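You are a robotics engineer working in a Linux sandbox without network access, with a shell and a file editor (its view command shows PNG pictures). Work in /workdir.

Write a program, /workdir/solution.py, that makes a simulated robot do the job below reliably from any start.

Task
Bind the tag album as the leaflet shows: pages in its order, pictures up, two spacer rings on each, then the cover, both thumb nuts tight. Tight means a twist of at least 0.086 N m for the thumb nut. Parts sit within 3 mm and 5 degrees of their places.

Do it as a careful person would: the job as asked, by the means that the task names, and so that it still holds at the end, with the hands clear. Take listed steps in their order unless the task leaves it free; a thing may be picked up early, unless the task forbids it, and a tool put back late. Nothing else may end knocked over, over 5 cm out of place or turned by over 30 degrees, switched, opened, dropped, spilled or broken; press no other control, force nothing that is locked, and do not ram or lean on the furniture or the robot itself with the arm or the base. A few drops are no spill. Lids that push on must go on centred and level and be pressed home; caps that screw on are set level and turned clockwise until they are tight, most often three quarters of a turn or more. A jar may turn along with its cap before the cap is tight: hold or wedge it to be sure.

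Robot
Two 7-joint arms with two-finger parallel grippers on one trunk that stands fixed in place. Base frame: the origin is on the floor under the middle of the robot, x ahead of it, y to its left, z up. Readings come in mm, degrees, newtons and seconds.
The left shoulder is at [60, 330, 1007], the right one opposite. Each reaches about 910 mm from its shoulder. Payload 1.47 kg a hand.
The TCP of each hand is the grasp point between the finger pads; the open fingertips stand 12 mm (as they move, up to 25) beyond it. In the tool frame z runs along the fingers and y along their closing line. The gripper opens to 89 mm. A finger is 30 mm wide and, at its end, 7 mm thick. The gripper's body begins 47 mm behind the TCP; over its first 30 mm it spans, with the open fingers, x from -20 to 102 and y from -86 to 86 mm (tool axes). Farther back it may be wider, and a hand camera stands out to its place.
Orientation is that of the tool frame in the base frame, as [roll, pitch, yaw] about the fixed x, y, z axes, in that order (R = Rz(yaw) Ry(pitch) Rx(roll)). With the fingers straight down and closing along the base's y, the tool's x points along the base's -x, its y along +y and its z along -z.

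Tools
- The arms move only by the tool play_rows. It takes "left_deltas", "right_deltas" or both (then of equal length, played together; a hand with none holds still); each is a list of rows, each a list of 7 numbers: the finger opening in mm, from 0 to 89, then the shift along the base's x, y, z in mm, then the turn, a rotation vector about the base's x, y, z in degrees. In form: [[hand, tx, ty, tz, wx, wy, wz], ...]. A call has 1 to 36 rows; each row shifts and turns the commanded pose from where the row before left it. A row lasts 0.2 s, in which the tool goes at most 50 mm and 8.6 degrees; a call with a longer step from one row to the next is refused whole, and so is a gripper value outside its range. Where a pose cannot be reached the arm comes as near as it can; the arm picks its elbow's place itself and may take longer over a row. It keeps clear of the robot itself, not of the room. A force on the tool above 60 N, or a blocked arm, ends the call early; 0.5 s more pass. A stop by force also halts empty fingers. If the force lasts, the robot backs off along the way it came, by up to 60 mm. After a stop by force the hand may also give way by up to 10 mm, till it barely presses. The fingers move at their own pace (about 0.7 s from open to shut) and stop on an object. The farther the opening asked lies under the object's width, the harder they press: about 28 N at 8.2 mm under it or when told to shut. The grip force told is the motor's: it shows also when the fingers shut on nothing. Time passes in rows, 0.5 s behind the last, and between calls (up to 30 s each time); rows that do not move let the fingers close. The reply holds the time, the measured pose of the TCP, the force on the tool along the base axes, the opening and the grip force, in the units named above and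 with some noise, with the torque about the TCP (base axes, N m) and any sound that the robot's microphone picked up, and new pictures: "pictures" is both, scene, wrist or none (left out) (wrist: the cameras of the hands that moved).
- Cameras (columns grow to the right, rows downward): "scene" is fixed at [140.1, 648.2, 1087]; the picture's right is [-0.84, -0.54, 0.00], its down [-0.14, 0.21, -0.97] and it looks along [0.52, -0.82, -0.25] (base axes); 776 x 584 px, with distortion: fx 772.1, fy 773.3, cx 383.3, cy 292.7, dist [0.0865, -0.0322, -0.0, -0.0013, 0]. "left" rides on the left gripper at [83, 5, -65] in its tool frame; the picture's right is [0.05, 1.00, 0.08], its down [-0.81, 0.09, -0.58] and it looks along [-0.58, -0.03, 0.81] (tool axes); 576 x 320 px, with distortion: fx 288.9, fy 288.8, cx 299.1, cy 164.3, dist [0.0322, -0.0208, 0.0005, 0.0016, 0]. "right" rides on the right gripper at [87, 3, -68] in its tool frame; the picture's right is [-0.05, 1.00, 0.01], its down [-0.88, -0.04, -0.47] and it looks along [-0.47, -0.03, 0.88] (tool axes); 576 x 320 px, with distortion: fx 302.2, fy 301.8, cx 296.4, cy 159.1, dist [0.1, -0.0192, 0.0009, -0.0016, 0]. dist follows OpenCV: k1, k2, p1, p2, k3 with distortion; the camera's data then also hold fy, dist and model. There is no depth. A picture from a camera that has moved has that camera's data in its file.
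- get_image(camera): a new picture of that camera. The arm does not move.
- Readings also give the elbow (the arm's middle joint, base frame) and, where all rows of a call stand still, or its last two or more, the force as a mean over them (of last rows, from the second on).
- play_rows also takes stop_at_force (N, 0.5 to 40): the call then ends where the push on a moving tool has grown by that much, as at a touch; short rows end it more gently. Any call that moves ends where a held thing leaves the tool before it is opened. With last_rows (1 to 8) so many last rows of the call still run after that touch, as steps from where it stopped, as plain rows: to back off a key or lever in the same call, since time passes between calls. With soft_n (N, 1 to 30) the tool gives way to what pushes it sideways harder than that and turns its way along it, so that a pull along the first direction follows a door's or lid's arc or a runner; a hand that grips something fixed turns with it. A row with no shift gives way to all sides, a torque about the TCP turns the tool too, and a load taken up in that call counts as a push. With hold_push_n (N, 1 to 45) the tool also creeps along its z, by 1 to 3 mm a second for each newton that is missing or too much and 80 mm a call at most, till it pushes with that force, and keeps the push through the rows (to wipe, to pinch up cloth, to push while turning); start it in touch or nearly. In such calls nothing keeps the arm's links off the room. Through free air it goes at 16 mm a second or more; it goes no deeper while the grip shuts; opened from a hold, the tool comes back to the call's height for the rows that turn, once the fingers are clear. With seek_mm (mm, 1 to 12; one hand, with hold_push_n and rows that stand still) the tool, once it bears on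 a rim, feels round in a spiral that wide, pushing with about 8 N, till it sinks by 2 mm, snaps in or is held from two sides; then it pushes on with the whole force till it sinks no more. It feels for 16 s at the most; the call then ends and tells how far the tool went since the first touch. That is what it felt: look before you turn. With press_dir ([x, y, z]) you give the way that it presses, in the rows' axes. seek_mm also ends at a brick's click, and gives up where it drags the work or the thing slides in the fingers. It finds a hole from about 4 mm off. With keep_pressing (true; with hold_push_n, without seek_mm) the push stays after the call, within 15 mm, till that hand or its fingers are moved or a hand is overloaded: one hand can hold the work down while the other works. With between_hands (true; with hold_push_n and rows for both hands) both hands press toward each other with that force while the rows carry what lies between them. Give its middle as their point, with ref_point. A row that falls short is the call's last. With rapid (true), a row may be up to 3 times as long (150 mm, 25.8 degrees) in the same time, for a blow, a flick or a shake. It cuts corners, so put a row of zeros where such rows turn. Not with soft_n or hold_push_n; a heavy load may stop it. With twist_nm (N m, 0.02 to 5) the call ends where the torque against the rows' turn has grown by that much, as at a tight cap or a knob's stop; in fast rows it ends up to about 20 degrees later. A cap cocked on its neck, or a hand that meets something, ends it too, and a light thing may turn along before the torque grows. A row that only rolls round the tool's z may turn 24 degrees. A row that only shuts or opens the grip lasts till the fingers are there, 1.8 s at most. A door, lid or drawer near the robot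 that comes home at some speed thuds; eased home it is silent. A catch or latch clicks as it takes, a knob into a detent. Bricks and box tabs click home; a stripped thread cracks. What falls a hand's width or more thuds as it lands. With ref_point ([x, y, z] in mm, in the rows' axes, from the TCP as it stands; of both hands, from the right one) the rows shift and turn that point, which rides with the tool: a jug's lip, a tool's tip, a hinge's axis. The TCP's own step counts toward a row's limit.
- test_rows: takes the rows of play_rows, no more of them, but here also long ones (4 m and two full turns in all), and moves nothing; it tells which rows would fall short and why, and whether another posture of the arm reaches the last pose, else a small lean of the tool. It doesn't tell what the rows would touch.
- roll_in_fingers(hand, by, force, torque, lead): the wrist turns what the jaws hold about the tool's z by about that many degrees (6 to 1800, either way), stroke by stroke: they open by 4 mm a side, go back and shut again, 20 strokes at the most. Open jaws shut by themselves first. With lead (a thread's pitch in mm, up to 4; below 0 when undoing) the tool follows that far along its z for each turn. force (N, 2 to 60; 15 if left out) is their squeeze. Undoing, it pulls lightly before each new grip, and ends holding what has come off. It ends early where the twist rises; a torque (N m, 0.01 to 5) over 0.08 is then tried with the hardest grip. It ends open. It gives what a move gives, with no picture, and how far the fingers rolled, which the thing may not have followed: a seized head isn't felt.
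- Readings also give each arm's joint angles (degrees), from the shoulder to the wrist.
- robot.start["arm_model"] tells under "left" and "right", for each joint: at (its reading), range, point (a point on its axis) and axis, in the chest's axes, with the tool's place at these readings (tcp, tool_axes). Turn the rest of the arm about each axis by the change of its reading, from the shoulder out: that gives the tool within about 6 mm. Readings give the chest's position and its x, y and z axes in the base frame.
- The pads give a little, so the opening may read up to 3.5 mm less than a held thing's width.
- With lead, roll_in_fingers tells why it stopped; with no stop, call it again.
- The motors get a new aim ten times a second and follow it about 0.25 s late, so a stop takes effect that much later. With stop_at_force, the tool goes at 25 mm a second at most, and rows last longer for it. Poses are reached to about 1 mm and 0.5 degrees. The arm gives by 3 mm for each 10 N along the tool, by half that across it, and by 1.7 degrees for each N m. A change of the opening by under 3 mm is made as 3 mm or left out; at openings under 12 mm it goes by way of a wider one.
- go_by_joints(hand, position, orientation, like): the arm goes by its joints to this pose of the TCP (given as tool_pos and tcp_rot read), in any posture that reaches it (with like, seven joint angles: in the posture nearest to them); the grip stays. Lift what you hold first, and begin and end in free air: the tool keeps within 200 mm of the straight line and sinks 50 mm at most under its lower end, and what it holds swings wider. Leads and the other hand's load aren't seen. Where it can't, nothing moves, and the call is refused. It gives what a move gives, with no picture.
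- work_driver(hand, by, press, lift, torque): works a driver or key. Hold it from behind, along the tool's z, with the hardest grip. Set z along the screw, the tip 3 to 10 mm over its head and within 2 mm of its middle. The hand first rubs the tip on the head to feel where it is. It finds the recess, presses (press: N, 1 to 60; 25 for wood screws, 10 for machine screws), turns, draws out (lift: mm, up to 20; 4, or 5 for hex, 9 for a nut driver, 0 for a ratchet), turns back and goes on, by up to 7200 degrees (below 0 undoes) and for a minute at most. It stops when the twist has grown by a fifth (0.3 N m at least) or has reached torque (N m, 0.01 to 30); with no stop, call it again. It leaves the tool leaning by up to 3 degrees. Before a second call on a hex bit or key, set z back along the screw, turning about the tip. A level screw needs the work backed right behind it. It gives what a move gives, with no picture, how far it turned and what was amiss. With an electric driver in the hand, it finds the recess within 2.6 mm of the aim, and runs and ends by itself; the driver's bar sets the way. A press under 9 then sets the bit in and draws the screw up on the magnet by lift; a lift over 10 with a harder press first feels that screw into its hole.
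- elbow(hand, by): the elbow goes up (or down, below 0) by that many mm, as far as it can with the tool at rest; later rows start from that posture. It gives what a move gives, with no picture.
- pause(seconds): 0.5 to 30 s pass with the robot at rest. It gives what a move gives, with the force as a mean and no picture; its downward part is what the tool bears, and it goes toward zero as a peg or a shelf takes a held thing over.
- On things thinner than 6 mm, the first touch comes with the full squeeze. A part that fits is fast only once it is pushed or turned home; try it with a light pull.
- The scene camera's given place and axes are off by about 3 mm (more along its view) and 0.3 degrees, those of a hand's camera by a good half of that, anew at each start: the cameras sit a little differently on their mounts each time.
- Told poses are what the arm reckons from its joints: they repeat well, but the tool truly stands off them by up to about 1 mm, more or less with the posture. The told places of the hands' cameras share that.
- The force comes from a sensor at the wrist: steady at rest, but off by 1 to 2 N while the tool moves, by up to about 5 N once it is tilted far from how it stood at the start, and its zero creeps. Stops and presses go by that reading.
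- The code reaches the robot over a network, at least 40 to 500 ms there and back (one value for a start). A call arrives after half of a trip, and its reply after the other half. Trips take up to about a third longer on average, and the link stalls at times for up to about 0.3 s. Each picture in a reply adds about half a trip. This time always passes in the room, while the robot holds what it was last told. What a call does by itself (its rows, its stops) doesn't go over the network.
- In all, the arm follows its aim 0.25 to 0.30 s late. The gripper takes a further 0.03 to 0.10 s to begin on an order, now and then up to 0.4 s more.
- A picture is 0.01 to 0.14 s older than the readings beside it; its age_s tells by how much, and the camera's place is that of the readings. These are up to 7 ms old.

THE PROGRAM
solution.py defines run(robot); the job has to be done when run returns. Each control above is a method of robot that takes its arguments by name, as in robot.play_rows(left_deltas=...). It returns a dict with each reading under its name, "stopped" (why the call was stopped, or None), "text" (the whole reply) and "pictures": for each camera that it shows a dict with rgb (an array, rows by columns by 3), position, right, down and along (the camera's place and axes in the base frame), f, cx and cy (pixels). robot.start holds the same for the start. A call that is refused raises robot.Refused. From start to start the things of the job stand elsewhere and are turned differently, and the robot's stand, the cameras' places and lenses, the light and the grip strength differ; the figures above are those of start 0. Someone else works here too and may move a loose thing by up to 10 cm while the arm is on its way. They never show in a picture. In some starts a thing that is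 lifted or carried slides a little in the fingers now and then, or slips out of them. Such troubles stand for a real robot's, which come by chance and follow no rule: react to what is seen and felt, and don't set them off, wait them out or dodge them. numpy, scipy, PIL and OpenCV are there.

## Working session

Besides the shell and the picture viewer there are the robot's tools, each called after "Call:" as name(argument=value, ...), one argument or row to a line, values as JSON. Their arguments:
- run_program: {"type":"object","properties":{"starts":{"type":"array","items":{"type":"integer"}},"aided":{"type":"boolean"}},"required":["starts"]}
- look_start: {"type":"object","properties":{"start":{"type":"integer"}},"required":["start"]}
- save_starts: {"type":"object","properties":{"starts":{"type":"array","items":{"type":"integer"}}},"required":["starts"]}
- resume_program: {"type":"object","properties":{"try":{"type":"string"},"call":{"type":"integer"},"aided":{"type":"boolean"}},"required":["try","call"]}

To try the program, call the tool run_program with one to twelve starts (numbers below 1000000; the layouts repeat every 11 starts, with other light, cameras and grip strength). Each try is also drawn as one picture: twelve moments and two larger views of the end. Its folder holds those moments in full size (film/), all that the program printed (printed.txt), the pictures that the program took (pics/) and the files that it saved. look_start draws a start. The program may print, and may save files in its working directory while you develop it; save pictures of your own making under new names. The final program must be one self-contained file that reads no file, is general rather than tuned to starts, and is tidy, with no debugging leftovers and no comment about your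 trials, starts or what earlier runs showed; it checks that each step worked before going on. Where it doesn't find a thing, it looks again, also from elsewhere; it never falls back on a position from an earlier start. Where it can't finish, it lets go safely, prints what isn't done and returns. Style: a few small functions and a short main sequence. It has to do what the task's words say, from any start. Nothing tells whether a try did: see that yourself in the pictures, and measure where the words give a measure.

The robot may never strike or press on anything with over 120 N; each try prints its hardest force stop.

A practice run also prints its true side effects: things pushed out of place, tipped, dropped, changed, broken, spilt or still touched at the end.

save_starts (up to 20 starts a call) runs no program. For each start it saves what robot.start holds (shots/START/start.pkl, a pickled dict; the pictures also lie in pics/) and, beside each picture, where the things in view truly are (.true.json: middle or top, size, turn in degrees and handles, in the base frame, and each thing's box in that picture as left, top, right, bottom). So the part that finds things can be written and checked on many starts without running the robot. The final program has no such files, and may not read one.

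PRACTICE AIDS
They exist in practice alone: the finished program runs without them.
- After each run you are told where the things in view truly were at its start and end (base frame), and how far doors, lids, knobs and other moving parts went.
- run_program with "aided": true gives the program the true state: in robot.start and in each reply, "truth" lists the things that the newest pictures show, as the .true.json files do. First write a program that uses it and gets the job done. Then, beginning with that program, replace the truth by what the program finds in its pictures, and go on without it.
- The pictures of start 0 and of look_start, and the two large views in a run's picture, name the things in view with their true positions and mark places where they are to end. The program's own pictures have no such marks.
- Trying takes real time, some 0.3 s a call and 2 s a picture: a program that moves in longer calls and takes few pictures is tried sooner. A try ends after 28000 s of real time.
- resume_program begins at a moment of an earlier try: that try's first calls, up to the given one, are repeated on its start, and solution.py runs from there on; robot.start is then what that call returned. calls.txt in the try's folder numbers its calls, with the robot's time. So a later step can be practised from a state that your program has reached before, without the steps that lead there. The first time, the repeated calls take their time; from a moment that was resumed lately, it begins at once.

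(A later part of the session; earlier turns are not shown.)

```bash
cd /workdir; cat src/c_plan.py
```

```text
# ---------------------------------------------------------------- what lies where

class Bench:
    """The arms and what they know of the things on the table."""

    def __init__(self, robot):
        self.arms = [Arm(robot, "left"), Arm(robot, "right")]
        self.size = self.table = self.extent = self.clutter = self.wood = self.album = self.threaded = None
        self.cards, self.rings, self.nuts, self.bumps, self.levels = {}, [], [], [], []
        self.bound, self.skew, self.surveys = [("back cover", pose())], 0, 0
        self.wanted, self.duds = np.zeros(3), []

    @property
    def top(self):
        """The uppermost card of the album and its place in it."""
        name, place = [(name, place) for name, place in self.bound if name in self.cards][-1]
        return self.cards[name], place

    @property
    def loose_cards(self):
        return [card for card in self.cards.values() if card.name not in dict(self.bound)]

    @property
    def hinge(self):
        return HOLES.mean(0) * self.size

    @property
    def tips(self):
        return carry(self.album, (HOLES + UP * POST) * self.size)

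    @property
    def turner(self):
        """The arm on the side of the posts."""
        return self.arms[int(self.album[1, 0] < 0)]

    def nearest(self, point):
        return min(self.arms, key=lambda arm: arm.distance(point))

    def aside(self, point):
        """How far the point is from the album's middle; under 100 on the album."""
        return norm(carry(inv(self.album), point) * (1, 2, 0))

    def miss(self, part, place):
        """How far the holes of a part are from where they would be at that place in the album."""
        return carry(inv(self.album) @ part.pose, part.hole) - carry(place, part.hole)

    def park(self, but=None):
        for arm in self.arms:
            if arm.aim is not arm.home and (arm is not but or arm.wound_up):
                arm.go_home()

    def survey(self):
        """Looks over the whole table, from other places each time, and finds all parts."""
        views, offset = [], 30 * toward(137 * self.surveys) * (self.surveys > 0)
        self.surveys += 1
        for arm in self.arms:
            for y, way in ((470, 1), (280, -1), (90, 1)):
                for x in range(4)[::way]:
                    point = offset + (590 + 100 * x, arm.side * y, arm.shoulder[2] - 250)
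                    T = pose(point + UP * (208 - 7 * x)) @ attitude(0, 18 + 6 * x)
                    views.append(arm.look(arm.sighting(point, T, (-0.4, 0, 1)), grip=89))
            arm.go_home()
            if self.album is None:
                calibrate([view for view in views if view.arm is arm])
        self.take_stock(views)

    def take_stock(self, views):
        cards = find_cards(views, self.size)
        top = [name for name, _ in self.bound if name not in ("ring", "nut")][-1]
        if self.album is None:
            if top not in cards:
                raise Trouble("the back cover is not in sight")
            self.size, self.table = cards[top].size, np.median([card.at[2] for card in cards.values()]) - RAIL
        elif top not in cards or cards[top].pose[:, 0] @ self.album[:, 0] < 0:
            cards[top] = self.cards[top]
        self.cards, self.clutter = cards, cluttered(views, self.table + 10)
        for card in cards.values():
            self.clutter |= (abs(carry(inv(card.pose), MAP + UP * card.at[2])) < card.body.max(0))[..., :2].all(2)
        self.follow_top()
        spots = [(spot, clear) for spot, clear in round_spots(views, self.table, cards[top].at[2] + 26, self.size)
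                 if apart(self.tips, spot).min() > 12 and self.nearest(spot).distance(spot) < 920
                 and (spot[2] < self.table + 35 or self.aside(spot) < 100)]
        self.wood = self.wood or np.median([colouring(views, spot)[0] for spot, _ in spots[:9]])
        missing = len(LEAFLET) * len(HOLES) - sum(name == "ring" for name, _ in self.bound)
        rings, nuts = find_round_parts(views, spots, self.size, self.wood, missing)
        rings.sort(key=lambda ring: self.aside(ring.at))
        self.rings, self.nuts = (sorted(parts, key=lambda part: sum(apart(part.at, dud) < 8 for dud in self.duds))
                                 for parts in (rings, nuts))
        if self.extent is None:
            corners = np.vstack([part.corners for part in [*cards.values(), *rings]])
            self.extent = cv2.convexHull(np.float32(corners[:, :2]))
        dbg('stock', self.size, self.table, {n: c.at for n, c in self.cards.items()}, len(self.rings), [n.at for n in self.nuts])

    def follow_top(self):
        """Takes the album's pose from its top card; a slight turn is likelier that of the card on the posts."""
        card, place = self.top
        if len(self.bound) > 1:
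            skew = turn_of(inv(self.album) @ card.pose)[2]
            self.skew += 0.7 * (skew - self.skew) * (abs(skew) < 3)
        self.album = card.pose @ about(self.hinge, -UP * self.skew) @ inv(place)
        self.levels.append(self.album[2, 3])
        for arm in self.arms:
            arm.clear_level = self.tips[:, 2].max() + 22

    def find_posts(self, views):
        """Corrects the pose of the album from close views of its top card and its posts."""
        refit(views, self.top[0])
        self.follow_top()
        foot = self.top[1][2, 3] / self.size + PAGE
        post = circles((2, foot), (2, POST - 3), (1.3, POST))
        old = self.album
        self.album, m, _ = fit(views, [((post + hole) * self.size, None) for hole in HOLES], self.album,
                         (0.5, 0.5, 0.3), (3, 2, 1.5))
        dbg('posts', m, (inv(old) @ self.album)[:3, 3], carry(self.album, self.hinge + UP * POST * self.size), azimuth(self.album[:3, 0]), self.album[:2, 2] * 57.3)

    def relief(self, without):
        """A function that tells for poses of the tool how far some points that ride with it are above all things."""
        solids = [tip + circles((4.5, 0)) for tip in self.tips if apart(tip, without.at) > 4]
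        solids += [carry(self.album, oblong(-101, 101, 100, 0))] + self.bumps
        solids += [ring.at + circles((30, -7)) for ring in self.rings]
        solids += [np.vstack(without.corners[:, None] + circles((5, 0))) * (1, 1, 0)]
        parts = [Part(name, self.album @ place, self.size) for name, place in self.bound]
        for part in parts + self.loose_cards + self.rings + self.nuts[:2]:
            solids += [carry(part.pose, body * self.size) for body in BODIES[part.name] if part is not without]
        table, corner = min(self.table, without.corners[:, 2].min()), MAP[0, 0]
        clutter = self.clutter & cluttered(without.views, self.table + 10)
        ground = cv2.resize(np.float32(table + RAIL * clutter), None, fx=2, fy=2)
        for solid in sorted(solids, key=lambda solid: solid[:, 2].max()):
            cv2.fillConvexPoly(ground, cv2.convexHull(np.int32((solid - corner)[:, :2])), max(*solid[:, 2], table))
        ground = cv2.blur(cv2.dilate(cv2.erode(ground, np.ones((5, 5))), np.ones((9, 9))), (5, 5))

        def gap(T, points):
            x, y, z = np.moveaxis(T[..., :3, :3] @ points.T + T[..., :3, 3:] - corner[:, None], -2, 0)
            return (z - ground.take(np.ravel_multi_index(np.int32([y, x]), ground.shape, "clip"))).min(-1)

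        return gap

    def free_spots(self, part, T, headings=range(0, 360, 15)):
        """The pose of a ring or nut, turned by the headings, at some bare places on the table, with their costs."""
        bare = MAP[::10, ::10][ndimage.distance_transform_edt(~self.clutter, 2)[::10, ::10] > 30] + UP * self.table
        spots = [spot for spot in sorted(bare, key=lambda spot: abs(spot[1]))
                 if cv2.pointPolygonTest(self.extent, tuple(spot[:2]), False) > 0 and apart(self.tips, spot).min() > 110
                 and all(apart(spot, nut.at) > 45 for nut in self.nuts[:2] if nut is not part)]
        if not spots:
            raise OutOfReach("there is no room on the table")
        return [(pose(spot, UP * heading) @ T, ramp(self.turner.distance(spot), 600, 800))
                for spot in spots[::len(spots) // 30 + 1] for heading in headings]


# ---------------------------------------------------------------- choosing a grasp

ENTRY, HOOK_OPENING = 6, 45


def card_grasps(bench, card):
    """Poses of the tool in the card's frame that pinch its long edges, with their costs."""
    edge, tip = BODIES[card.name][0][:, 2].max() * card.size, tip_length(card.width)
    depths = {7.5: 0, 4.5: 1, edge - 2: 7}
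    for along, heading, pitch, roll, depth in product(range(-48, 43, 6), (0, 180), range(-20, 41, 5), (-7, 0, 7), depths):
        sink = depth - 13 * abs(np.sin(np.radians(pitch))) + card.width / 2 * abs(np.radians(roll))
        yield (pose((along, 0, edge)) @ attitude(heading, pitch, roll) @ pose(UP * (sink - tip)),
               ((along + 4) / 30) ** 2 + max(pitch / 35, -pitch / 15) ** 2 + abs(roll) / 7 + depths[depth])


def round_grasp(part, pitch, depth, back=0):
    """The pose of the tool in a level frame at the part whose fingers reach that deep below its top."""
    angle = np.radians(pitch)
    lowest = (tip_length(part.width) - 2.5) * np.cos(angle) + 13 * abs(np.sin(angle)) + 2.5
    return pose((back, 0, part.corners[:, 2].max() - part.at[2] - depth + lowest)) @ attitude(0, pitch)


def round_grasps(part):
    """Grasps on a ring or nut with their costs; near a wall it can be taken with the edges of the pads."""
    depths = (8, 4) if part.name == "ring" else (NUT * part.size - 2.5, 6)
    for pitch, depth in product(range(0, 46, 5), depths):
        cost = (pitch / 30) ** 2 + 2 * (depth < depths[0])
        yield round_grasp(part, pitch, depth), cost
        for back in (-12.5, -7, 7, 12.5):
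            if pitch <= 20 and depth - (13 - back) * np.radians(pitch) > 2:
                yield round_grasp(part, pitch, depth, back - 0.38 * pitch), cost + 1 + abs(back) / 4


def spun(at):
    return [pose(at, UP * heading) for heading in range(0, 360, 15)]


def plan(bench, arms, part, starts, grasps, goals, limit=2 * TOO_COSTLY):
    """The easiest way to take the part at one of its starts to one of its goals: the arm and its two poses."""
    gap, points = bench.relief(part), np.r_[hand_points(part.width + 9), hand_points(part.width)[:252]]
    (grasps, grasp_costs), (goals, goal_costs) = (map(np.array, zip(*pairs)) for pairs in (grasps, goals))
    tools, ways = np.r_[starts, goals][:, None] @ grasps, []
    lifted = tools.copy()
    lifted[..., 2, 3] = arms[0].clear_level + 25
    for arm in arms:
        cost = arm.strain(lifted)
        for costs, poses, within in zip(cost, tools, cost < 2 * TOO_COSTLY):
            costs[within] += ramp(gap(poses[within], points), 2.5, -0.5)
        picks, puts = cost[:len(starts)], cost[len(starts):] + goal_costs[:, None]
        total = picks.min(0) + puts.min(0) + grasp_costs
        best = total.argmin()
        ways.append((total[best], arm, starts[picks[:, best].argmin()] @ grasps[best],
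                     goals[puts[:, best].argmin()] @ grasps[best]))
        plan.info[arm.name] = (picks[:, best].min(), puts[:, best].min(), grasp_costs[best], goal_costs[puts[:, best].argmin()])
    cost, arm, pick, put = min(ways, key=lambda way: way[0])
    G = inv(part.pose) @ pick
    dbg('plan', part.name, part.at.round(), arm.name, round(cost, 1), np.array(plan.info[arm.name]).round(1), 'G', G[:3, 3].round(), np.degrees(np.arcsin(G[2, :2])).round(), round(azimuth(G[:3, 0])),
        'post', np.round(arm.posture(pick)), np.round(arm.posture(put)), 'gap', gap(pick, points).round(1), gap(put, points).round(1), 'tilt', round(tilt(put @ inv(G))))
    if cost > limit:
        raise OutOfReach(f"there is no way to take the {part.name}")
    return arm, pick, put


def touching(spot, T, opening):
    """The pose of the tool, turned as given, in which its fingertips rest on the spot."""
    points = carry(T, hand_points(opening))
    return pose(spot - points[points[:, 2] < points[:, 2].min() + 0.1].mean(0)) @ T


def plan_hook(bench, arm, card, far):
    """The pose of the tool with the fingertips behind the card's far edge, if possible down between the rails."""
    gap, hooks = bench.relief(card), []
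    for along, pitch, depth in product(range(-20, 21, 5), range(25, 56, 5), (4, -2)):
        behind = far * (card.width / 2 + 5 + (depth + COVER) * np.tan(np.radians(pitch))) - UP * depth
        T = touching(carry(card.pose, (along, 0, 0)) + behind, attitude(azimuth(far), pitch), HOOK_OPENING)
        cost = ramp(gap(T, hand_points(HOOK_OPENING)), 2, -0.5) + (along / 15) ** 2 + 5 * (depth < 0)
        hooks.append((cost + arm.strain(raised(T, 20)), T))
    dbg('HOOK', *[(round(c, 1), (inv(card.pose) @ T)[:3, 3].round()) for c, T in [min(hooks, key=lambda hook: hook[0])]])
    return min(hooks, key=lambda hook: hook[0])[1]


def plan_stroke(bench, place):
    """The pitch and the headings of a clockwise stroke on the nut at that place."""
    arm, strokes = bench.turner, []
    headings = azimuth(bench.album[:3, 0]) - 97 * arm.side + np.arange(50, -51, -5)
    for pitch in range(20, 41, 5):
        tools = [pose((bench.album @ place)[:3, 3] + UP * 50) @ attitude(heading, pitch) for heading in headings]
        strokes.append((pitch, headings[arm.strain(np.array(tools)) < 2]))
    pitch, headings = max(strokes, key=lambda stroke: min(len(stroke[1]), 14))
    if len(headings) < 5:
        raise OutOfReach("the posts are too far off to turn a nut")
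    return pitch, headings


def plan_binding(bench, part, place):
    """Plans to carry a part to where it has just gone onto the posts above its place."""
    onto = bench.album @ pose((*place[:2, 3], POST * bench.size - part.body[:, 2].min() - ENTRY))
    if part.round:
        grasps, limit = round_grasps(part), 2 * TOO_COSTLY
        if part.name == "nut":
            deep = NUT * part.size - 2.5
            grasps, limit = [(round_grasp(part, pitch, deep), (pitch / 20) ** 2) for pitch in range(0, 31, 5)], 7
        return plan(bench, bench.arms, part, spun(part.at), grasps, [(T, 0) for T in spun(onto[:3, 3])], limit)
    goals = [(onto @ about(bench.hinge, (roll, lift, 0)), (roll / 4.5) ** 2 + (lift / 4.5) ** 2)
             for roll, lift in product((-7, -3.5, 0, 3.5, 7), (0, 4))]
    limit = TOO_COSTLY * (1 if abs(part.at[2] - bench.table - RAIL) < 4 else 2)
    return plan(bench, bench.arms, part, [part.pose], card_grasps(bench, part), goals, limit)


def plan_relay(bench, card, place):
    """Plans to lay a card across the album, where either hand can get a better grasp on it."""
    goals = [(bench.album @ place @ pose((along, 0, 6), UP * side * heading) @ pose((6, 0, 0)), abs(heading - 90) / 15)
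             for along, side, heading in product((-35, -10), (1, -1), (70, 90, 110))]
    return plan(bench, bench.arms, card, [card.pose], card_grasps(bench, card), goals, TOO_COSTLY)


def plan_nut_move(bench, nut, tip):
    """Plans to carry a nut to a bare spot, and either to tip its hole a quarter turn down or to lay it handier."""
    starts = [pose(nut.at, UP * azimuth(nut.pose[:3, 2]))] if nut.on_its_side else spun(nut.at)
    grasps = list(round_grasps(nut))
    if tip:
        grasps = [(round_grasp(nut, -12, np.ptp(nut.corners[:, 2]) - above, 10), above - 2) for above in (2, 4)]
        goals = bench.free_spots(nut, pose(UP * 11 * nut.size, (0, -68, 0)))
    elif nut.on_its_side:
        grasps = [(turn @ T, cost) for turn in spun(np.zeros(3))[::6] for T, cost in grasps]
        goals = bench.free_spots(nut, pose(UP * 8), range(-60, 61, 30))
    else:
        goals = bench.free_spots(nut, pose(UP * 7), range(0, 360, 30))
    return plan(bench, bench.arms, nut, starts, grasps, goals)


def plan_return(bench, arm):
    """The pose in which to let go of the held part: a ring at a bare spot, all else where it was taken."""
    ring = arm.held
    if ring.name != "ring":
        return arm.taken_at
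    goals = bench.free_spots(ring, pose(UP * 7))
    return plan(bench, [arm], ring, [ring.pose], [(inv(ring.pose) @ arm.taken_at, 0)], goals, np.inf)[2]
plan.info = {}
```

```bash
cd /workdir; cat src/d_act.py src/z_dev.py
```

```text
# ---------------------------------------------------------------- handling

TIGHT = 0.11  # N m; the task asks for 0.086


def examine(bench, arm, part, T, grip=None, read=refit):
    """Corrects the pose of a part from close by, with the tool turned as in the pose."""
    bench.park(but=arm)
    body, margin, (top, _) = part.looks[0][0], (6, 6, 0), bench.top
    screens = [top.corners] if part.corners[:, 2].max() < top.at[2] else []
    read(arm.study(carry(part.pose, box(body.min(0) - margin, body.max(0) + margin)), T, grip, screens), part)
    if not part.round and np.divide(*end_contrasts(part.views, part)) < 0.2:
        raise NotThere(f"the {part.name} lies the other way round")


def look_for(bench, arm, part, T, read):
    """Examines a part, and again from two other sides if it does not show clearly."""
    with suppress(NotThere):
        return examine(bench, arm, part, T, 60, partial(read, least=0.7))
    with suppress(NotThere):
        return examine(bench, arm, part, arm.easy(part.at) @ pose(turn=UP * 45), 60, partial(read, least=0.65))
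    return examine(bench, arm, part, arm.easy(part.at) @ pose(turn=UP * -45), 60, partial(read, least=0.58))


def see_held(arm, views):
    """Finds how a card sits in the fingers, and blanks out the held part in the views."""
    part = arm.held
    part.pose = arm.tool @ arm.hold
    if not part.round:
        refit(views[-1:], part)
        arm.hold = inv(views[-1].tool) @ part.pose
    for view in views:
        view.hide(carry(view.tool @ arm.hold, part.body * 1.03))


def reach(bench, arm, part, T, grip):
    """Looks at a part from close by and lowers the fingers beside it, to the pose as corrected by that look."""
    relative = inv(part.pose) @ T
    examine(bench, arm, part, T, grip)
    above = raised(part.pose @ relative, 15)
    arm.settle(above, above[:3, 3])
    short = arm.feel(-15 * UP)
    if short > 2.5:
        bench.bumps.append(carry(arm.tool, hand_points(arm.grip)[[0, 13, 126, 139]]))
        raise Trouble(f"something is in the way beside the {part.name}")
    if short:
        arm.move(raised(arm.aim, 1))


def grasp(bench, arm, part, pick):
    reach(bench, arm, part, pick, part.width + 9)
    arm.move(grip=part.width - 10, rest=2)
    arm.held, arm.hold, arm.taken_at = part, inv(arm.tool) @ part.pose, arm.aim
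    arm.hold[1, 3] = 0


def take(bench, arm, part, pick):
    grasp(bench, arm, part, pick)
    arm.move(raised(arm.aim, 15), step=5)


def release(arm):
    arm.held = None
    arm.move(grip=arm.width + 9, rest=2)
    arm.rise()


def set_down(arm, put):
    above = raised(put, 12)
    arm.move(*arm.route(above))
    if arm.feel(-16 * UP):
        arm.move(raised(arm.aim, 0.5))
    arm.held.pose = arm.tool @ arm.hold
    release(arm)


def probe(bench, arm, onto, offset):
    """Lowers the held part over the posts, shifted by the offset; returns how far it stays above the pose."""
    part = arm.held
    above = bench.album @ pose(offset + UP * (ENTRY + 5)) @ onto
    arm.settle(above @ inv(arm.hold), carry(above, part.hole))
    way, step = {"ring": (8, 1.2), "nut": (8, 0.6)}.get(part.name, (6, 1.2))
    arm.feel(-(ENTRY + way) * bench.album[:3, 2], step)
    see_held(arm, [] if part.round else [arm.look()])
    dbg('THREAD', part.name, offset, round(bench.miss(part, onto)[2], 1))
    return bench.miss(part, onto)[2]


def aim_at_posts(bench, arm, onto):
    """Looks at the posts past the held part, and again if the album does not seem to lie level at its height."""
    for _ in range(3):
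        panel = carry(bench.top[0].pose, box((-25, -23, PAGE), (66, 23, PAGE)))
        views = arm.study(np.r_[panel, np.repeat(bench.tips, 15, 0)], bench.album @ onto @ inv(arm.hold))
        see_held(arm, views)
        bench.find_posts(views)
        if abs(bench.album[2, 3] - np.median(bench.levels)) < 1.5 and tilt(bench.album) < 1.5:
            return
        dbg('AGAIN', bench.album[2, 3] - np.median(bench.levels), tilt(bench.album))


def thread(bench, arm, onto):
    """Brings the held card or ring onto the posts, to that pose in the album's frame, feeling round if need be."""
    name, near, far = arm.held.name, circles((1.1, 0)), circles((2.1, 0))
    for offsets in (near[::6], np.r_[near[3::6], far[::3]]):
        aim_at_posts(bench, arm, onto)
        if any(probe(bench, arm, onto, offset) < (-1.2 if name == "ring" else 1.8) for offset in (0, *offsets)):
            return
    raise Trouble(f"the {name} does not go onto its post")


def seat_nut(bench, arm, onto):
    """Feels for the place where the held nut sinks deeper than beside its hole, and presses it onto the thread."""
    beside = probe(bench, arm, onto, (4.5, 0, 0))
    for offset in (0, *circles((1.1, 0))[::6], *circles((2.1, 0))[3::6]):
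        height = probe(bench, arm, onto, offset)
        if height < -2.5:
            bench.threaded = None
            raise Trouble("the nut does not meet its post")
        if height < beside - 0.7:
            break
    arm.move(rest=4, hold_push_n=8, press_dir=[0, 0, -1])
    release(arm)


def lower_home(bench, arm, place):
    """Takes the held part down the posts as far as the fingers have room, and lets it go."""
    part = arm.held
    room = bench.relief(part)(arm.tool, np.r_[hand_points(part.width), hand_points(part.width + 9)])
    way = min(room, carry(inv(bench.album @ place), part.corners)[:, 2].min()) - 2
    dbg('lower', room, way, (inv(bench.album @ place) @ part.pose)[:3, 3])
    if way > 1:
        arm.feel(-way * bench.album[:3, 2])
    release(arm)


def ease_down(arm, part, by, radius):
    """Pushes down a ring or card that has caught on the posts, and rubs it in small circles if it stays."""
    spot = carry(part.pose, (0 if part.round else 20, 0, part.body[:, 2].max()))
    arm.move(grip=9)
    arm.settle(touching(spot + UP * 6, arm.easy(spot), 9), spot)
    dbg('EASE', part.name, radius)
    if arm.feel(-(by + 6) * UP):
        arm.move(*[pose(shift) @ arm.aim for shift in circles((radius / 2, -0.7), (radius, -1.5))[::4]])
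    arm.rise()


def hold_album(bench, arm):
    """Presses a hand on the cover's far part, leaning away from the posts, so that the album cannot turn."""
    spot, away = carry(bench.top[0].pose, np.array([-35, 0, COVER]) * bench.size), azimuth(-bench.album[:3, 0])
    leans = [pose(turn=30 * toward(away + 90 + arm.side * by)) @ attitude(away - 25 * arm.side) for by in (20, 40, 60)]
    arm.move(grip=0)
    arm.press(min((touching(spot, T, 0) for T in leans), key=arm.strain))


def tighten(bench, nut, place):
    """Turns the nut on its post clockwise, stroke by stroke, till it is tight; the other hand holds the album."""
    arm, (pitch, headings) = bench.turner, plan_stroke(bench, place)
    grasp(bench, arm, nut, pose(nut.at, UP * headings[0]) @ round_grasp(nut, pitch, 10))
    at = np.r_[arm.aim[:2, 3], (bench.album @ place)[2, 3] + round_grasp(nut, pitch, 10.5 * nut.size)[2, 3]]
    shut, wide = nut.width - 10, nut.width + 7

    def turned(heading):
        return pose(at) @ attitude(heading, pitch)

    def stroke(twist):
        return arm.play([(shut, turned(heading)) for heading in headings[2::2]], rapid=True, twist_nm=twist)

    def idle_twist(heading):
        arm.move(arm.aim, turned(heading), grip=wide, rest=2)
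        return arm.twist

    def resists():
        """Takes a new grip and makes a stroke; tells whether the nut has stopped it."""
        done = np.argmin([norm(turned(heading) - arm.aim) for heading in headings])
        back = [arm.aim, *map(turned, headings[:done + 1:4][::-1]), turned(headings[0])]
        arm.play([(wide, T) for T in back] + [(shut, back[-1])], rapid=True)
        return stroke(max(idle + TIGHT - arm.twist, 0.04))

    hold_album(bench, next(other for other in bench.arms if other is not arm))
    stroke(TIGHT)
    idle = max(idle_twist(headings[-1]), idle_twist(headings[0]))
    if not any(resists() and resists() for _ in range(int(10 * 360 / np.ptp(headings)))):
        raise Trouble("the nut does not get tight")
    release(arm)
    for other in bench.arms:
        other.rise()
    examine(bench, arm, bench.top[0], arm.aim)
    bench.follow_top()


def draw_nearer(bench, card, by=25):
    """Draws a card along its rails toward the robot, after any card that lies in its way."""
    arm = bench.nearest(card.at)
    heading = arm.outward(card.at)
    far = card.pose[:3, 1] * np.sign(card.pose[:3, 1] @ toward(heading))
    for other in bench.loose_cards:
        room = (card.at - other.at) @ far - card.width - 17
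        if -card.width < room < by and apart(card.at, other.at) < 130:
            draw_nearer(bench, other, by - room + 3)
    reach(bench, arm, card, plan_hook(bench, arm, card, far), HOOK_OPENING)
    pull = -by * toward(rail_heading(card, bench.loose_cards, heading))
    dbg('DRAG', card.name[:2], pull[:2].round(), round(180 - tilt(arm.aim)))
    arm.move(pose(pull - 6 * far + 3 * UP) @ arm.aim, step=3)
    arm.rise()
    card.pose = pose(pull) @ card.pose
    examine(bench, arm, card, arm.aim)


def ready_card(bench, card, place):
    """Sees to it that a card lies where a hand can take it to the posts, and returns the plan for that."""
    for _ in range(7):
        with suppress(OutOfReach):
            return plan_binding(bench, card, place)
        try:
            arm, pick, put = plan_relay(bench, card, place)
        except OutOfReach:
            draw_nearer(bench, card)
        else:
            dbg('NUTMOVE relay')
            take(bench, arm, card, pick)
            set_down(arm, put)
            examine(bench, arm, card, put)
    raise Trouble(f"the {card.name} stays out of reach")


def ready_nut(bench, nut, place):
    """Sees to it that a nut stands on its hole on the table, within reach, and returns the plan to take it."""
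    bench.wanted = nut.at
    for _ in range(7):
        arm = bench.nearest(nut.at)
        look_for(bench, arm, nut, arm.easy(nut.at), read_nut)
        upright = tilt(nut.pose) < 45
        if upright and nut.at[2] < bench.table + 12:
            with suppress(OutOfReach):
                return plan_binding(bench, nut, place)
        try:
            arm, pick, put = plan_nut_move(bench, nut, tip=not upright)
        except OutOfReach:
            arm, pick, put = plan_nut_move(bench, nut, tip=False)
        dbg('NUTMOVE', round(tilt(nut.pose)))
        with suppress(NotThere):
            take(bench, arm, nut, pick)
            set_down(arm, put)
    raise Trouble("a nut does not stay upright")


def let_go(bench):
    """Puts down what the hands hold, unless it is on the posts, and takes them away."""
    for arm in bench.arms:
        if arm.clear_level and arm.aim is not arm.home:
            with suppress(Trouble):
                arm.rise() if arm.held and not bench.threaded else release(arm)
    bench.park()
    for arm in bench.arms:
        if arm.held:
            set_down(arm, plan_return(bench, arm))
            arm.go_home()


# ---------------------------------------------------------------- the job

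TRIES_A_STEP = 6


def steps(size):
    """The parts in the leaflet's order, each with its place in the album."""
    for number, card in enumerate(LEAFLET + ["front cover"]):
        level = COVER + number * PAGE
        yield card, pose(UP * level * size)
        name, above = ("ring", SHEET) if card in LEAFLET else ("nut", COVER + NUT / 2)
        for hole in HOLES:
            yield name, pose((hole + UP * (level + above)) * size)


def choose(bench, name, place):
    """A loose part of that name, made ready to be taken, and the plan for it."""
    parts = [part for part in bench.loose_cards + bench.rings + bench.nuts if part.name == name]
    if not parts:
        raise Trouble(f"no {name} is in sight")
    part, bench.wanted = parts[0], parts[0].at
    return part, {"ring": plan_binding, "nut": ready_nut}.get(name, ready_card)(bench, part, place)


def fetch(bench, name, place):
    """Takes a loose part of that name and threads it on the posts."""
    bench.threaded = None
    part, (arm, pick, put) = choose(bench, name, place)
    onto = inv(bench.album) @ put @ inv(pick) @ part.pose
    take(bench, arm, part, pick)
    bench.rings, bench.nuts = ([other for other in parts if other is not part] for parts in (bench.rings, bench.nuts))
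    if name == "nut":
        aim_at_posts(bench, arm, onto)
        bench.threaded = arm, put
        seat_nut(bench, arm, onto)
    else:
        thread(bench, arm, onto)
        bench.threaded = arm, put
        lower_home(bench, arm, place)


def sight_threaded(bench, name, place):
    """The part that was last threaded, in its place or caught under the threads."""
    (arm, put), part = bench.threaded, Part(name, bench.album @ place, bench.size)
    rise = max((POST - THREAD) * bench.size - place[2, 3], 0)
    caught = raised(part.pose, rise) @ about(part.hole, (0, 0 if part.round else -np.degrees(rise / 140), 0))
    look_for(bench, arm, part, put, partial(refit, or_at=[caught]))
    miss = bench.miss(part, place)
    if norm(miss[:2]) > 5 or name == "ring" and miss[2] < -3:
        raise NotThere(f"the {name} does not show on the posts")
    return part


def on_posts(bench, name, place):
    """The part that was last threaded, eased down if need be; None if it is not on the posts."""
    with suppress(NotThere):
        part = bench.threaded and sight_threaded(bench, name, place)
        for radius in (1.5, 2, 2.5):
            if part and name != "nut" and bench.miss(part, place)[2] > 3.2:
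                ease_down(bench.threaded[0], part, bench.miss(part, place)[2], radius)
                part = sight_threaded(bench, name, place)
        return part


def bind(bench, name, place):
    """Adds a part to the album, going on from where a trouble has left it, and checks how it sits."""
    part = on_posts(bench, name, place)
    if not part:
        fetch(bench, name, place)
        part = on_posts(bench, name, place)
    if part and name == "nut":
        tighten(bench, part, place)
        part = on_posts(bench, name, place)
    if not part:
        raise Trouble(f"the {name} is not on the posts")
    miss, turn = bench.miss(part, place), turn_of(inv(bench.album) @ part.pose)
    dbg('BOUND', name, miss, turn)
    if norm(miss[:2]) > 3 or miss[2] > 3.2 or not part.round and norm(turn) > 3:
        raise Trouble(f"the {name} does not sit in its place")
    if not part.round:
        bench.cards[name], bench.skew = part, turn[2]
    bench.bound.append((name, place))
    bench.threaded = None


def work(bench):
    """Looks over the table, gets the nuts out of the way and binds the parts that are still loose."""
    let_go(bench)
    bench.survey()
    todo = list(steps(bench.size))[len(bench.bound) - 1:]
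    if len(bench.bound) == 1:
        for nut in bench.nuts[:2]:
            with suppress(OutOfReach, NotThere):
                ready_nut(bench, nut, todo[-1][1])
    for name, place in todo:
        bind(bench, name, place)


def run(robot):
    bench, names, setbacks = Bench(robot), [name for name, _ in steps(1)], []
    while len(bench.bound) <= len(names) and setbacks.count(len(bench.bound)) < TRIES_A_STEP:
        try:
            work(bench)
        except (Trouble, robot.Refused) as trouble:
            print(f"Trouble: {trouble}")
            dbg('TROUBLE', trouble, '\n', traceback.format_exc()[-900:])
            setbacks.append(len(bench.bound))
            bench.duds.append(bench.wanted)
    with suppress(Trouble, robot.Refused):
        let_go(bench)
    left = names[len(bench.bound) - 1:]
    print("Not done: " + ", ".join(left) if left else "The album is bound.")


# ================================================================ DEV HARNESS
import pickle, builtins, time, traceback, sys
np.set_printoptions(precision=2,suppress=True,linewidth=220)
FITS=[];LOG=[];VIEWS=[];NPIC={'left':0,'right':0}
def dbg(*a):
    with open('out.txt','a') as f: builtins.print(*a,file=f)
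def _stack():
    f=sys._getframe(2);n=[]
    while f and f.f_code.co_name!='run':
        if f.f_code.co_name[0] not in '<_' and f.f_code.co_name not in('move','call'): n.append(f.f_code.co_name)
        f=f.f_back
    return '/'.join(n[::-1][-4:])
class Spy:
    def __init__(s,r): s.r=r;s.start=r.start;s.Refused=r.Refused
    def __getattr__(s,n):
        def call(**k):
            t0=time.time();r=getattr(s.r,n)(**k);t0=time.time()-t0
            h=k.get('hand') or ('left' if 'left_deltas' in k else 'right')
            for c,p in r.get('pictures',{}).items():
                if c in NPIC: NPIC[c]+=1;p['index']=NPIC[c]
            LOG.append(1)
            if h+'_tool_pos' in r:
                ex=[f'{a}: {v}' for a,v in r.items() if not a.startswith(('left_','right_','chest','pictures','stopped')) and 'allow' not in a and a not in('t','text','truth')]
                dbg(' ',len(LOG),h[0],_stack(),'t',r['t'],'rt',round(t0,1),'p',r[h+'_tool_pos'],'F',r[h+'_wrist_force'],r[h+'_wrist_torque'][2],'w',r[h+'_width'],r[h+'_grip_force'],'J',[round(j) for j in r[h+'_joint angles']],('STOP '+r['stopped'][11:70]) if r['stopped'] else '',*['!!'+e for e in ex])
            if r.get('truth'): s.truth=r['truth']
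            return r
        return call
_vi=View.__init__
def _view_init(s,arm,picture):
    _vi(s,arm,picture);s.id=len(VIEWS)
    if len(VIEWS)>1 and 'index' not in picture: return
    VIEWS.append(dict(arm=arm,tool=arm.tool,width=arm.width,call=len(LOG),tag=_stack(),truth=arm.reply.get('truth'),picture={k:v for k,v in picture.items() if k!='rgb'}))
View.__init__=_view_init
QUICK=True;DROP=0;PARTS=18
_play=Arm.play;STROKES=[]
def _play2(s,path,**k):
    if DROP and s.held and (s.held.name!='ring' or RNG.random()<.25) and ('study' in _stack() or 'take' in _stack()) and RNG.random()<DROP*(.3 if 'take' in _stack() else 1):
        i=RNG.integers(len(path));dbg('DROPPING',s.held.name,path[i][1][:3,3].round())
        path=path[:i+1]+[(s.held.width+6,T) for _,T in (path[i:]+path[-1:]*2)[:2]];path+=[(s.held.width-10,path[-1][1])]
    h=lean_and_heading(s.aim)[1];r=_play(s,path,**k)
    if 'twist_nm' in k and 'rapid' in k:
        STROKES.append(f"{k['twist_nm']:.2f}@{wrap(h-lean_and_heading(s.aim)[1]):.0f}" if r else '')
        return r or QUICK and len(STROKES)>1
    return r
Arm.play=_play2
_tighten=tighten
def tighten(*a):
    try: _tighten(*a)
    finally: dbg('TIGHT',*[f'{i}:{s}' for i,s in enumerate(STROKES) if s],len(STROKES));STROKES.clear()
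_steps=steps
def steps(size):
    for n,p in list(_steps(size))[:PARTS]: yield n,raised(p,5*(QUICK and n=='nut'))
_run=run
def run(robot):
    global RNG
    t=time.time();RNG=np.random.default_rng(int(robot.start['pictures']['left']['rgb'].sum()))
    try: _run(Spy(robot))
    except Exception: dbg(traceback.format_exc());builtins.print('CRASH',traceback.format_exc()[-300:])
    dbg('real',time.time()-t,'cpu',time.process_time())
    pickle.dump(FITS,open('fits.pkl','wb'))
    pickle.dump([dict(v,arm=v['arm'].name,mount_error=v['arm'].mount_error) for v in VIEWS],open('views.pkl','wb'))
```

```bash
cd /workdir; cat src/b_see.py; cat tmp/t88.py; cat tmp/mkres.py; cat build.sh
```

```text
# ---------------------------------------------------------------- fitting shapes to pictures

def outline(view, T, body):
    """Points along the outline that a convex body has in the view, their pixels and outward normals."""
    p = carry(inv(view.camera) @ T, body)
    loop = cv2.convexHull(np.float32(p[:, :2] / np.maximum(p[:, 2:], 1)), returnPoints=False).ravel()
    corners = body[np.r_[loop, loop[0]]]
    run = np.r_[0, np.cumsum(norm(np.diff(view.pixels(carry(T, corners)), axis=0), axis=1))]
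    marks = np.linspace(0, run[-1], int(np.clip(run[-1] / 2, 8, 300)))
    points = np.stack([np.interp(marks, run, c) for c in corners.T], -1)
    normals = np.diff(view.pixels(carry(T, points)), axis=0)[:, ::-1] * (1, -1)
    points = (points[1:] + points[:-1]) / 2
    return points, view.pixels(carry(T, points)), normals / (norm(normals, axis=1, keepdims=True) + 1e-9)


def edges(view, pixels, normals, polarity, reach):
    """The nearest clear edge along each normal, and its contrast from 0 to 1 (NaN where out of sight)."""
    steps = np.arange(-reach - 1, reach + 1.1, 0.5)
    profile = view.sample(pixels[:, None] + normals[:, None] * steps[:, None])
    inner, outer = profile[:, :-2] + 10, profile[:, 2:] + 10
    strength = norm(inner - outer, axis=2) / (1.7 * profile.mean((1, 2))[:, None] + 25)
    if polarity:
        strength = np.minimum(strength, np.log(inner / outer) @ polarity)
    before, here, after, steps = strength[:, :-2], strength[:, 1:-1], strength[:, 2:], steps[2:-2]
    peaks = (here * (here > before) * (here >= after)).clip(0)
    best = np.arange(len(here)), np.argmax(peaks / (1 + (steps / reach) ** 2), axis=1)
    nudge = (after - before)[best] / np.maximum(2 * here - before - after, 1e-6)[best] / 4
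    offset = steps[best[1]] + np.nan_to_num(nudge).clip(-0.25, 0.25)
    return pixels + normals * offset[:, None], np.minimum(peaks[best] / 0.08, 1)


def fit(views, shape, start, give, reaches=(6, 3, 2, 1.5)):
    """Moves a shape from the start until its outlines lie on the edges in the views.

    give tells how far it may be off: in x, y and z, about these axes, and in scale.
    Returns its pose, the share of its outlines that is matched, and its scale.
    """
    give, x = np.pad(np.array(give, float), (0, 7 - len(give))), np.zeros(7)

    def placed(x):
        return start @ pose(give[:3] * x[:3], give[3:6] * x[3:6]), 1 + give[6] * x[6]

    def misses(x):
        T, scale = placed(x)
        return np.concatenate([((view.pixels(carry(T, points * scale)) - found) * normals).sum(1)
                               for view, points, normals, found, _ in matches])

    for reach in reaches:
        (T, scale), matches = placed(x), []
        for view, (body, polarity) in product(views, shape):
            if np.ptp(body[:, 2]) or carry(inv(T), view.eye)[2] * body[0, 2] > body[0, 2] ** 2:
                points, pixels, normals = outline(view, T, body * scale)
                matches.append((view, points / scale, normals, *edges(view, pixels, normals, polarity, reach)))
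        contrast, miss, step = np.concatenate([m[4] for m in matches]), misses(x), np.zeros(7)
        slopes = np.stack([(misses(x + d) - miss) * 100 if d @ give else 0 * miss for d in np.eye(7) / 100], -1)
        for tolerance in reach * np.array([2, 1, 0.5, 0.3, 0.3]):
            weighted = slopes.T * np.nan_to_num(contrast) ** 2 / (1 + ((miss + slopes @ step) / tolerance) ** 2)
            step = -np.linalg.solve(weighted @ slopes + 4 * np.eye(7), weighted @ miss + 4 * x)
        x = x + step
    matched = np.nansum(np.minimum(2 * contrast, 1) * (abs(miss + slopes @ step) < 0.53 * reach))
    T, scale = placed(x)
    return T, matched / max(np.isfinite(contrast).sum(), min(0.3 * len(contrast), 60)), scale


def calibrate(views):
    """Finds how a camera truly sits on its hand from where its views show the open fingertips."""
    first = views[0]
    blend = View(first.arm, first.picture)
    blend.image = cv2.GaussianBlur(np.float32(np.mean([view.picture["rgb"] for view in views], 0)), (0, 0), 0.6)
    tip = np.vstack([grid((-x, x), first.opening / 2 + np.array([0.6, 7.4]), [z])
                     for x, z in ((15.5, 0), (15.5, 9.3), (14.8, 11), (13, 11.8))])
    fingers = [(tip, DARKER), (tip * (1, -1, 1), DARKER)]
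    seen, matched, _ = fit([blend], fingers, first.tool, (4, 4, 4), (20, 12, 6, 3, 2, 1.5))
    if matched < 0.4:
        raise Trouble(f"the {first.arm.name} camera does not show its fingers")
    first.arm.mount_error = inv(first.told) @ first.tool @ inv(seen) @ first.camera


# ---------------------------------------------------------------- finding the parts

MAP = np.dstack(np.meshgrid(range(350, 1050, 2), range(-750, 750, 2), 0))


def from_above(view, z):
    """The picture laid onto the level z: its colours, the places of its cells and their spacing."""
    middle = on_level(view.eye, view.eye + view.camera[:3, 2], z)
    cell = norm(middle - view.eye) / 300
    places = middle + cell * np.dstack([*np.mgrid[-300:301, -300:301], np.zeros((601, 601))])
    return view.colours(places), places, cell


def white_panels(view, leaning):
    """Light oblongs in the view, each as pose, length and width on a level 300 mm below the camera."""
    filled, stout, slim = (0.88, 1.7, 3.7) if leaning else (0.93, 2, 2.75)
    image, places, cell = from_above(view, view.eye[2] - 300)
    white = np.nan_to_num((image / view.white).min(2), nan=9)
    for level in np.geomspace(0.2, 1.2, 14):
        for contour in cv2.findContours(np.uint8(white > level), cv2.RETR_LIST, cv2.CHAIN_APPROX_SIMPLE)[0]:
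            area = -cv2.contourArea(contour, True) * cell ** 2
            if 1600 < area < 9000:
                centre, (a, b), angle = cv2.minAreaRect(np.float32(places[contour[:, 0, 1], contour[:, 0, 0], :2]))
                if area > filled * a * b and stout < max(a, b) / min(a, b) < slim:
                    yield pose((*centre, places[0, 0, 2]), UP * (angle + 90 * (b > a))), max(a, b), min(a, b)


def card_sightings(view, leaning):
    """Each card in the view: its name, the way from the camera to its panel if it were of size 1, and its heading."""
    for panel, length, width in white_panels(view, leaning):
        def tint(xs, ys=(-0.2, 0, 0.2), rank=50):
            return view.tint(carry(panel, grid(xs, ys, [0]) * (length, width, 0)), rank)

        along = np.linspace(-0.4, 0.4, 15)
        white, margin = tint(along, (-0.47, -0.45, -0.43, 0.43, 0.45, 0.47), 75), tint((-0.55, -0.54, 0.54, 0.55))
        looks = np.r_[margin / white / (margin / white).max(), tint(along)[1] / white[1]]
        name = min(TINTS, key=lambda name: norm(looks - TINTS[name]))
        if norm(looks - TINTS[name]) < 0.5:
            if name == "cover":
                name = "back cover" if length > 2.37 * width and not leaning else "front cover"
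            yield name, (panel[:3, 3] - view.eye) * np.ptp(LOOKS[name][0][0][:, 0]) / length, azimuth(panel[:3, 0])


def end_for_end(card):
    """The pose in which the card has its panel in the same place and its holes at the other end."""
    return card.pose @ about(card.looks[0][0].mean(0), UP * 180)


def end_contrasts(views, card):
    """How much the colour changes across the end without holes: in the card's pose, and end for end."""
    panel, end = card.looks[0][0], card.body[:, 0].min()
    sides = (grid([min(panel[:, 0].min() - 4.5, end + 7)], range(-8, 9, 4), panel[:1, 2]),
             grid(end - np.array([10, 12.5, 15]), (-4, 0, 4), [card.edge]))
    tints = np.array([[[view.tint(carry(T, side)) + 0.1 for view in views] for T in (card.pose, end_for_end(card))]
                      for side in sides])
    return np.ma.median(np.ma.masked_invalid(norm(np.log(tints[0] / tints[1]), axis=2)), axis=1).filled(0.35)


def find_cards(views, size, leaning=False):
    """The cards that the views show, by name; their size, unless known, is that at which the views agree."""
    seen, fitted, cards = {name: {} for name in LOOKS}, {}, {}
    for view in views:
        for name, way, heading in card_sightings(view, leaning):
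            seen[name][view] = way, heading
    sizes = [norm(a.eye - b.eye) / norm(sightings[a][0] - sightings[b][0]) for sightings in seen.values()
             for a, b in product(sightings, repeat=2) if norm(a.eye - b.eye) > 50]
    if not (size or sizes):
        raise Trouble("no cards are in sight")
    freedom = [(5, 5, 5, 20, 10, 3), (14, 9, 6, 3, 2)] if leaning else [(5, 5, 5, 2, 2, 3, 0 if size else 0.02)]
    size = size or np.median(sizes)
    for name, sightings in seen.items():
        looks = Part(name, pose(), size).looks
        guesses = [pose(view.eye + size * way, UP * heading) for view, (way, heading) in sightings.items()]
        fits = [fit(list(sightings), looks, guess @ pose(-looks[0][0].mean(0)), *freedom) for guess in guesses]
        if fits:
            fitted[name] = max(fits, key=lambda result: result[1])
    size *= np.median([scale for _, _, scale in fitted.values()] or 1)
    for name, (T, matched, _) in fitted.items():
        card = Part(name, T, size)
        this_way, other_way = end_contrasts(seen[name], card)
        if matched > (0.7 if leaning else 0.3) and abs(this_way - other_way) > 0.1:
            cards[name] = card if this_way > other_way else Part(name, end_for_end(card), size)
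    return cards


def roundness(view, z, radius):
    """How clearly the view shows a circle of about that radius round each place on the level z."""
    image, places, cell = from_above(view, z)
    slope = np.gradient(image, axis=0) + 1j * np.gradient(image, axis=1)
    grain = np.nan_to_num((slope ** 2).mean(2) * (image.mean(2) + 15) ** -2)
    grain /= abs(grain) + 0.03 ** 2
    around = (np.arange(-20, 21)[:, None] + 1j * np.arange(-20, 21)) * cell
    rim = np.exp(-((abs(around) - radius) / 1.2) ** 2 + 2j * np.angle(around))
    return sum(cv2.filter2D(np.float32(f(grain)), -1, f(rim)) for f in (np.real, np.imag)) / abs(rim).sum(), places


def round_spots(views, table, top, size):
    """Places between the two levels where the views agree on something round, and how clearly; the clearest first."""
    z = table + 15
    maps = {view: roundness(view, z, 8.4 * size) for view in views}
    spots = np.array([[on_level(view.eye, place, level) for level in np.arange(table + 3, top, 3)]
                      for view, (score, places) in maps.items()
                      for place in places[(score > 0.42) & (score == ndimage.maximum_filter(score, 13))]])
    total, weights, kept = 0, 0.05, []
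    for view, (score, places) in maps.items() if len(spots) else ():
        cells = (on_level(view.eye, spots, z) - places[0, 0]) / np.ptp(places[:2, 0, 0])
        weight = ((spots - view.eye)[..., 2] / norm(spots - view.eye, axis=2)) ** 10
        weight *= np.isfinite(view.colours(spots[:, :, None] + circles((9, 0))[::6])).all((2, 3))
        total += weight * ndimage.map_coordinates(ndimage.maximum_filter(score, 3), cells.T[:2], order=1).T
        weights += weight
    for clear, ray in sorted(zip(total / weights, spots), key=lambda pair: -pair[0].max()):
        if clear.max() > 0.42 and all(apart(ray[clear.argmax()], spot) > 14 for spot, _ in kept):
            kept.append((ray[clear.argmax()], clear.max()))
    return kept


def colouring(views, spot):
    """Of the thing at the spot: how pale it is (brass less than wood, all else more), and how yellow it stands out."""
    steep = sorted((view for view in views if view.shows(spot + circles((7, 0)))), key=lambda v: norm(v.eye - spot))
    inside, outside = (np.vstack([view.colours(spot + points) / view.white + 0.01 for view in steep[:3]]).T
                       for points in (circles((4, 0), (6, 0)), circles((14, 0))))
    green, blue = inside[1:] / inside[0]
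    return (np.percentile(blue, 20) + 3 * max(abs(np.median(green) - 0.83) - 0.17, 0),
            np.log(np.median(green / blue) / np.nanmedian(outside[1] / outside[2])))


def find_round_parts(views, spots, size, wood, count):
    """Up to count rings among the spots, and what may be nuts, the likeliest first; wood is a ring's paleness."""
    rings, nuts, level = [], [], np.median([spot[2] for spot, _ in spots[:count]] or 0)
    looks = [(spot, clear, *colouring(views, spot)) for spot, clear in spots]
    unlike_ring = [abs(pale / wood - 1) + abs(spot[2] - level) / 40 - clear for spot, clear, pale, _ in looks]
    for spot, clear, pale, yellow in (looks[i] for i in np.argsort(unlike_ring)):
        brassy = clear - max(pale / wood, 0.6) + min(yellow, 0.25)
        if len(rings) < count and clear > 0.66 and 0.78 < pale / wood < 1.4:
            rings.append(Part("ring", pose(spot - UP * RING), size))
        elif brassy > -0.05:
            nuts.append((brassy, Part("nut", pose(spot - UP * 3), size)))
    return rings, [nut for _, nut in sorted(nuts, key=lambda pair: -pair[0])]


def refit(views, part, least=0.55, or_at=(), also=()):
    """Corrects the pose of a part from close views, which have to match at least that share of its outlines."""
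    if part.round:
        starts, turns, near = [raised(part.pose, by) for by in (0, -4, 4)], [20 * part.on_its_side], (5, 3, 2, 1.5)
    else:
        starts, turns, near = [part.pose @ pose((by, 0, 0)) for by in (0, -7, 7)], [3, 3, 3], (5, 3, 3)
    fits = [fit(views, [*part.looks, *also], start, [4, 4, 4, *turns], reaches)
            for start in (*starts, *or_at) for reaches in (near, (14, 9, *near))]
    best = max(matched for _, matched, _ in fits)
    T = next(T for T, matched, _ in fits if matched > best - 0.015)
    dbg('refit', part.name, round(best, 2), (T - part.pose)[:3, 3], turn_of(inv(part.pose) @ T), [v.id for v in views], T[:3, 3]); FITS.append((part.name, part.size, T, best, [v.id for v in views]))
    if best < least:
        raise NotThere(f"the {part.name} is not where it should be")
    part.pose, part.views = T, views


def read_nut(views, nut, least):
    """Finds out whether a nut stands or lies, and which end has the hole."""
    starts = [pose(nut.at + UP * by, (turn, 0, 0)) for by in (-4, 0, 4) for turn in (0, 180)]
    starts += [pose(nut.at, UP * heading) @ pose(turn=(0, 90, 0)) for heading in range(0, 360, 30)]
    nut.pose = max((fit(views, nut.looks, start, (4, 4, 4, 20 * (abs(start[2, 2]) < 0.5)), (10, 6, 4, 3, 2, 1.5))
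                    for start in starts), key=lambda result: result[1])[0]
    hole_in_top = 0
    for view in views:
        facing = nut.pose[:3, 2] @ (view.eye - nut.at) / norm(view.eye - nut.at)
        middle, rim = (view.tint(carry(nut.pose, circles((radius, np.sign(facing) * NUT / 2)) * nut.size), 25).sum()
                       for radius in (1.3, 4.8))
        hole_in_top += np.nan_to_num(0.9 - middle / rim).clip(-0.15, 0.3) * facing ** 3
    if hole_in_top > 0:
        nut.pose = nut.pose @ pose(turn=(0, 180, 0))
    dbg('read_nut', nut.at, nut.pose[:3, 2], hole_in_top)
    refit(views, nut, least)
    gloss = [np.ptp(np.log(view.colours(nut.at + circles((1.5, 6), (3, 6))) + 15), axis=0).max() for view in views]
    if np.nanprod(gloss) < 0.1:
        raise NotThere("what was taken for a nut is not of metal")


def cluttered(views, z):
    """For each cell of the table's map, whether no view shows the bare table through it at the level z."""
    bare = np.zeros(MAP.shape[:2], bool)
    for view in views:
        shade = np.log((view.colours(MAP + UP * z) + 4) / (view.white + 4))
        bare |= (np.ptp(shade, axis=2) < 0.08) & (shade[..., 1] > -0.4)
    return ~bare


def rail_heading(card, cards, heading):
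    """The direction, near that heading, in which the rails under the card run on between the cards."""
    for view, other in product(card.views, cards):
        view.hide(carry(other.pose, other.body * 1.1))

    def sharpness(angle):
        patch = carry(pose(card.at, UP * angle), grid(range(-80, 50, 2), range(-70, 70, 2), [0]).reshape(-1, 70, 3))
        across = np.vstack([np.diff(np.log(view.colours(patch) + 15), axis=1) for view in card.views])
        return np.sum(np.nansum(across.clip(-0.15, 0.15), axis=0) ** 2)

    return max(heading + np.arange(-35, 36), key=sharpness)
import sys;sys.path.insert(0,'tmp')
from off import *
import warnings;warnings.simplefilter('error')
boot(globals())
def mk(arms):
    b=Bench.__new__(Bench);g=globals();A=g['Arm'];g['Arm']=lambda r,n:arms[n];b.__init__(None);g['Arm']=A;return b
warnings.simplefilter('ignore');arms,V=load_run(globals(),'028_start59',True);warnings.simplefilter('default')
b=mk(arms);S=surveys(V);dbg=lambda *a:None;b.take_stock(S[0]);b.bound+=list(steps(b.size))[:12]
for s in S[1:]:
    t=time.time();b.take_stock(s);c=b.cards.get('red page');print(list(b.cards),c and (c.at,round(tilt(c.pose))),round(time.time()-t))
    if c and tilt(c.pose)>20: t=time.time();print(plan_shove(b,b.nearest(c.at),c),time.time()-t)
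"""mkres.py run:call ... : solution.py with a harness that restores the bench's state at those calls"""
import sys,re,pickle,numpy as np,os
S={}
for spec in sys.argv[2:]:
    run,call=spec.split(':');call=int(call);n=0;nb=1;arm=None
    D=pickle.load(open(f'runs/{run}/views.pkl','rb'));F=pickle.load(open(f'runs/{run}/fits.pkl','rb'))
    L=open(f'runs/{run}/out.txt').read().split('\n')
    for i,l in enumerate(L):
        m=re.match(r'  (\d+) ([lr]) (\S+) t (\S+)',l)
        if m:
            if int(m[1])>call: break
            t=float(m[4])
            if 'probe' in m[3]: arm=m[2]
            if 'fetch/take' in m[3]: arm=None
        if l.startswith('stock'): size,table=map(float,l.split()[1:3])
        if l.startswith('BOUND') and not L[i+1].startswith('TROUBLE'): nb+=1;arm=None
    cards={f[0]:f[2].tolist() for f in F if D[f[4][-1]]['call']<=call and f[0] not in('ring','nut')}
    put=[d for d in D if d['call']<=call and 'aim_at' in d['tag']][-1]['tool'].tolist()
    S[t]=dict(size=size,table=table,nb=nb,arm=arm,cards=cards,put=put,me={d['arm']:d['mount_error'].tolist() for d in D})
    print(run,t,nb,arm)
st=pickle.load(open('shots/0/start.pkl','rb'))
os.system('sh build.sh')
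open('solution.py','a').write(f'''
STATES={S!r}
BASE={ {'chest position':list(map(float,st['chest position'])),'arm_model':{k:{'point':np.array(v['point']).tolist()} for k,v in st['arm_model'].items() if k in('left','right')}}!r}
MORE={sys.argv[1]}
_bi=Bench.__init__
def _bench_init(b,robot):
    global PARTS
    s=STATES[min(STATES,key=lambda t:abs(t-robot.start['t']))]
    _bi(b,robot);b.size,b.table=s['size'],s['table']
    b.cards={{n:Part(n,np.array(T),b.size) for n,T in s['cards'].items()}}
    b.bound+=list(steps(b.size))[:s['nb']-1];PARTS=min(18,s['nb']-1+MORE)
    b.album=b.top[0].pose@inv(b.top[1]);b.follow_top()
    for a in b.arms:
        a.mount_error=np.array(s['me'][a.name])
        if a.name[0]==s['arm']: b.threaded=a,np.array(s['put'])
Bench.__init__=_bench_init
_run2=run
class Again:
    def __init__(s,r):
        s.r=r;s.start=dict(BASE,**r.start);s.start['pictures']={{c:r.get_image(camera=c)['pictures'][c] for c in('left','right')}}
    def __getattr__(s,n): return getattr(s.r,n)
def run(robot): _run2(Again(robot))
''')
cd /workdir && cat src/a_core.py src/a2_arm.py src/b_see.py src/c_plan.py src/d_act.py src/z_dev.py > solution.py && python -m py_compile solution.py && wc -l solution.py
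```

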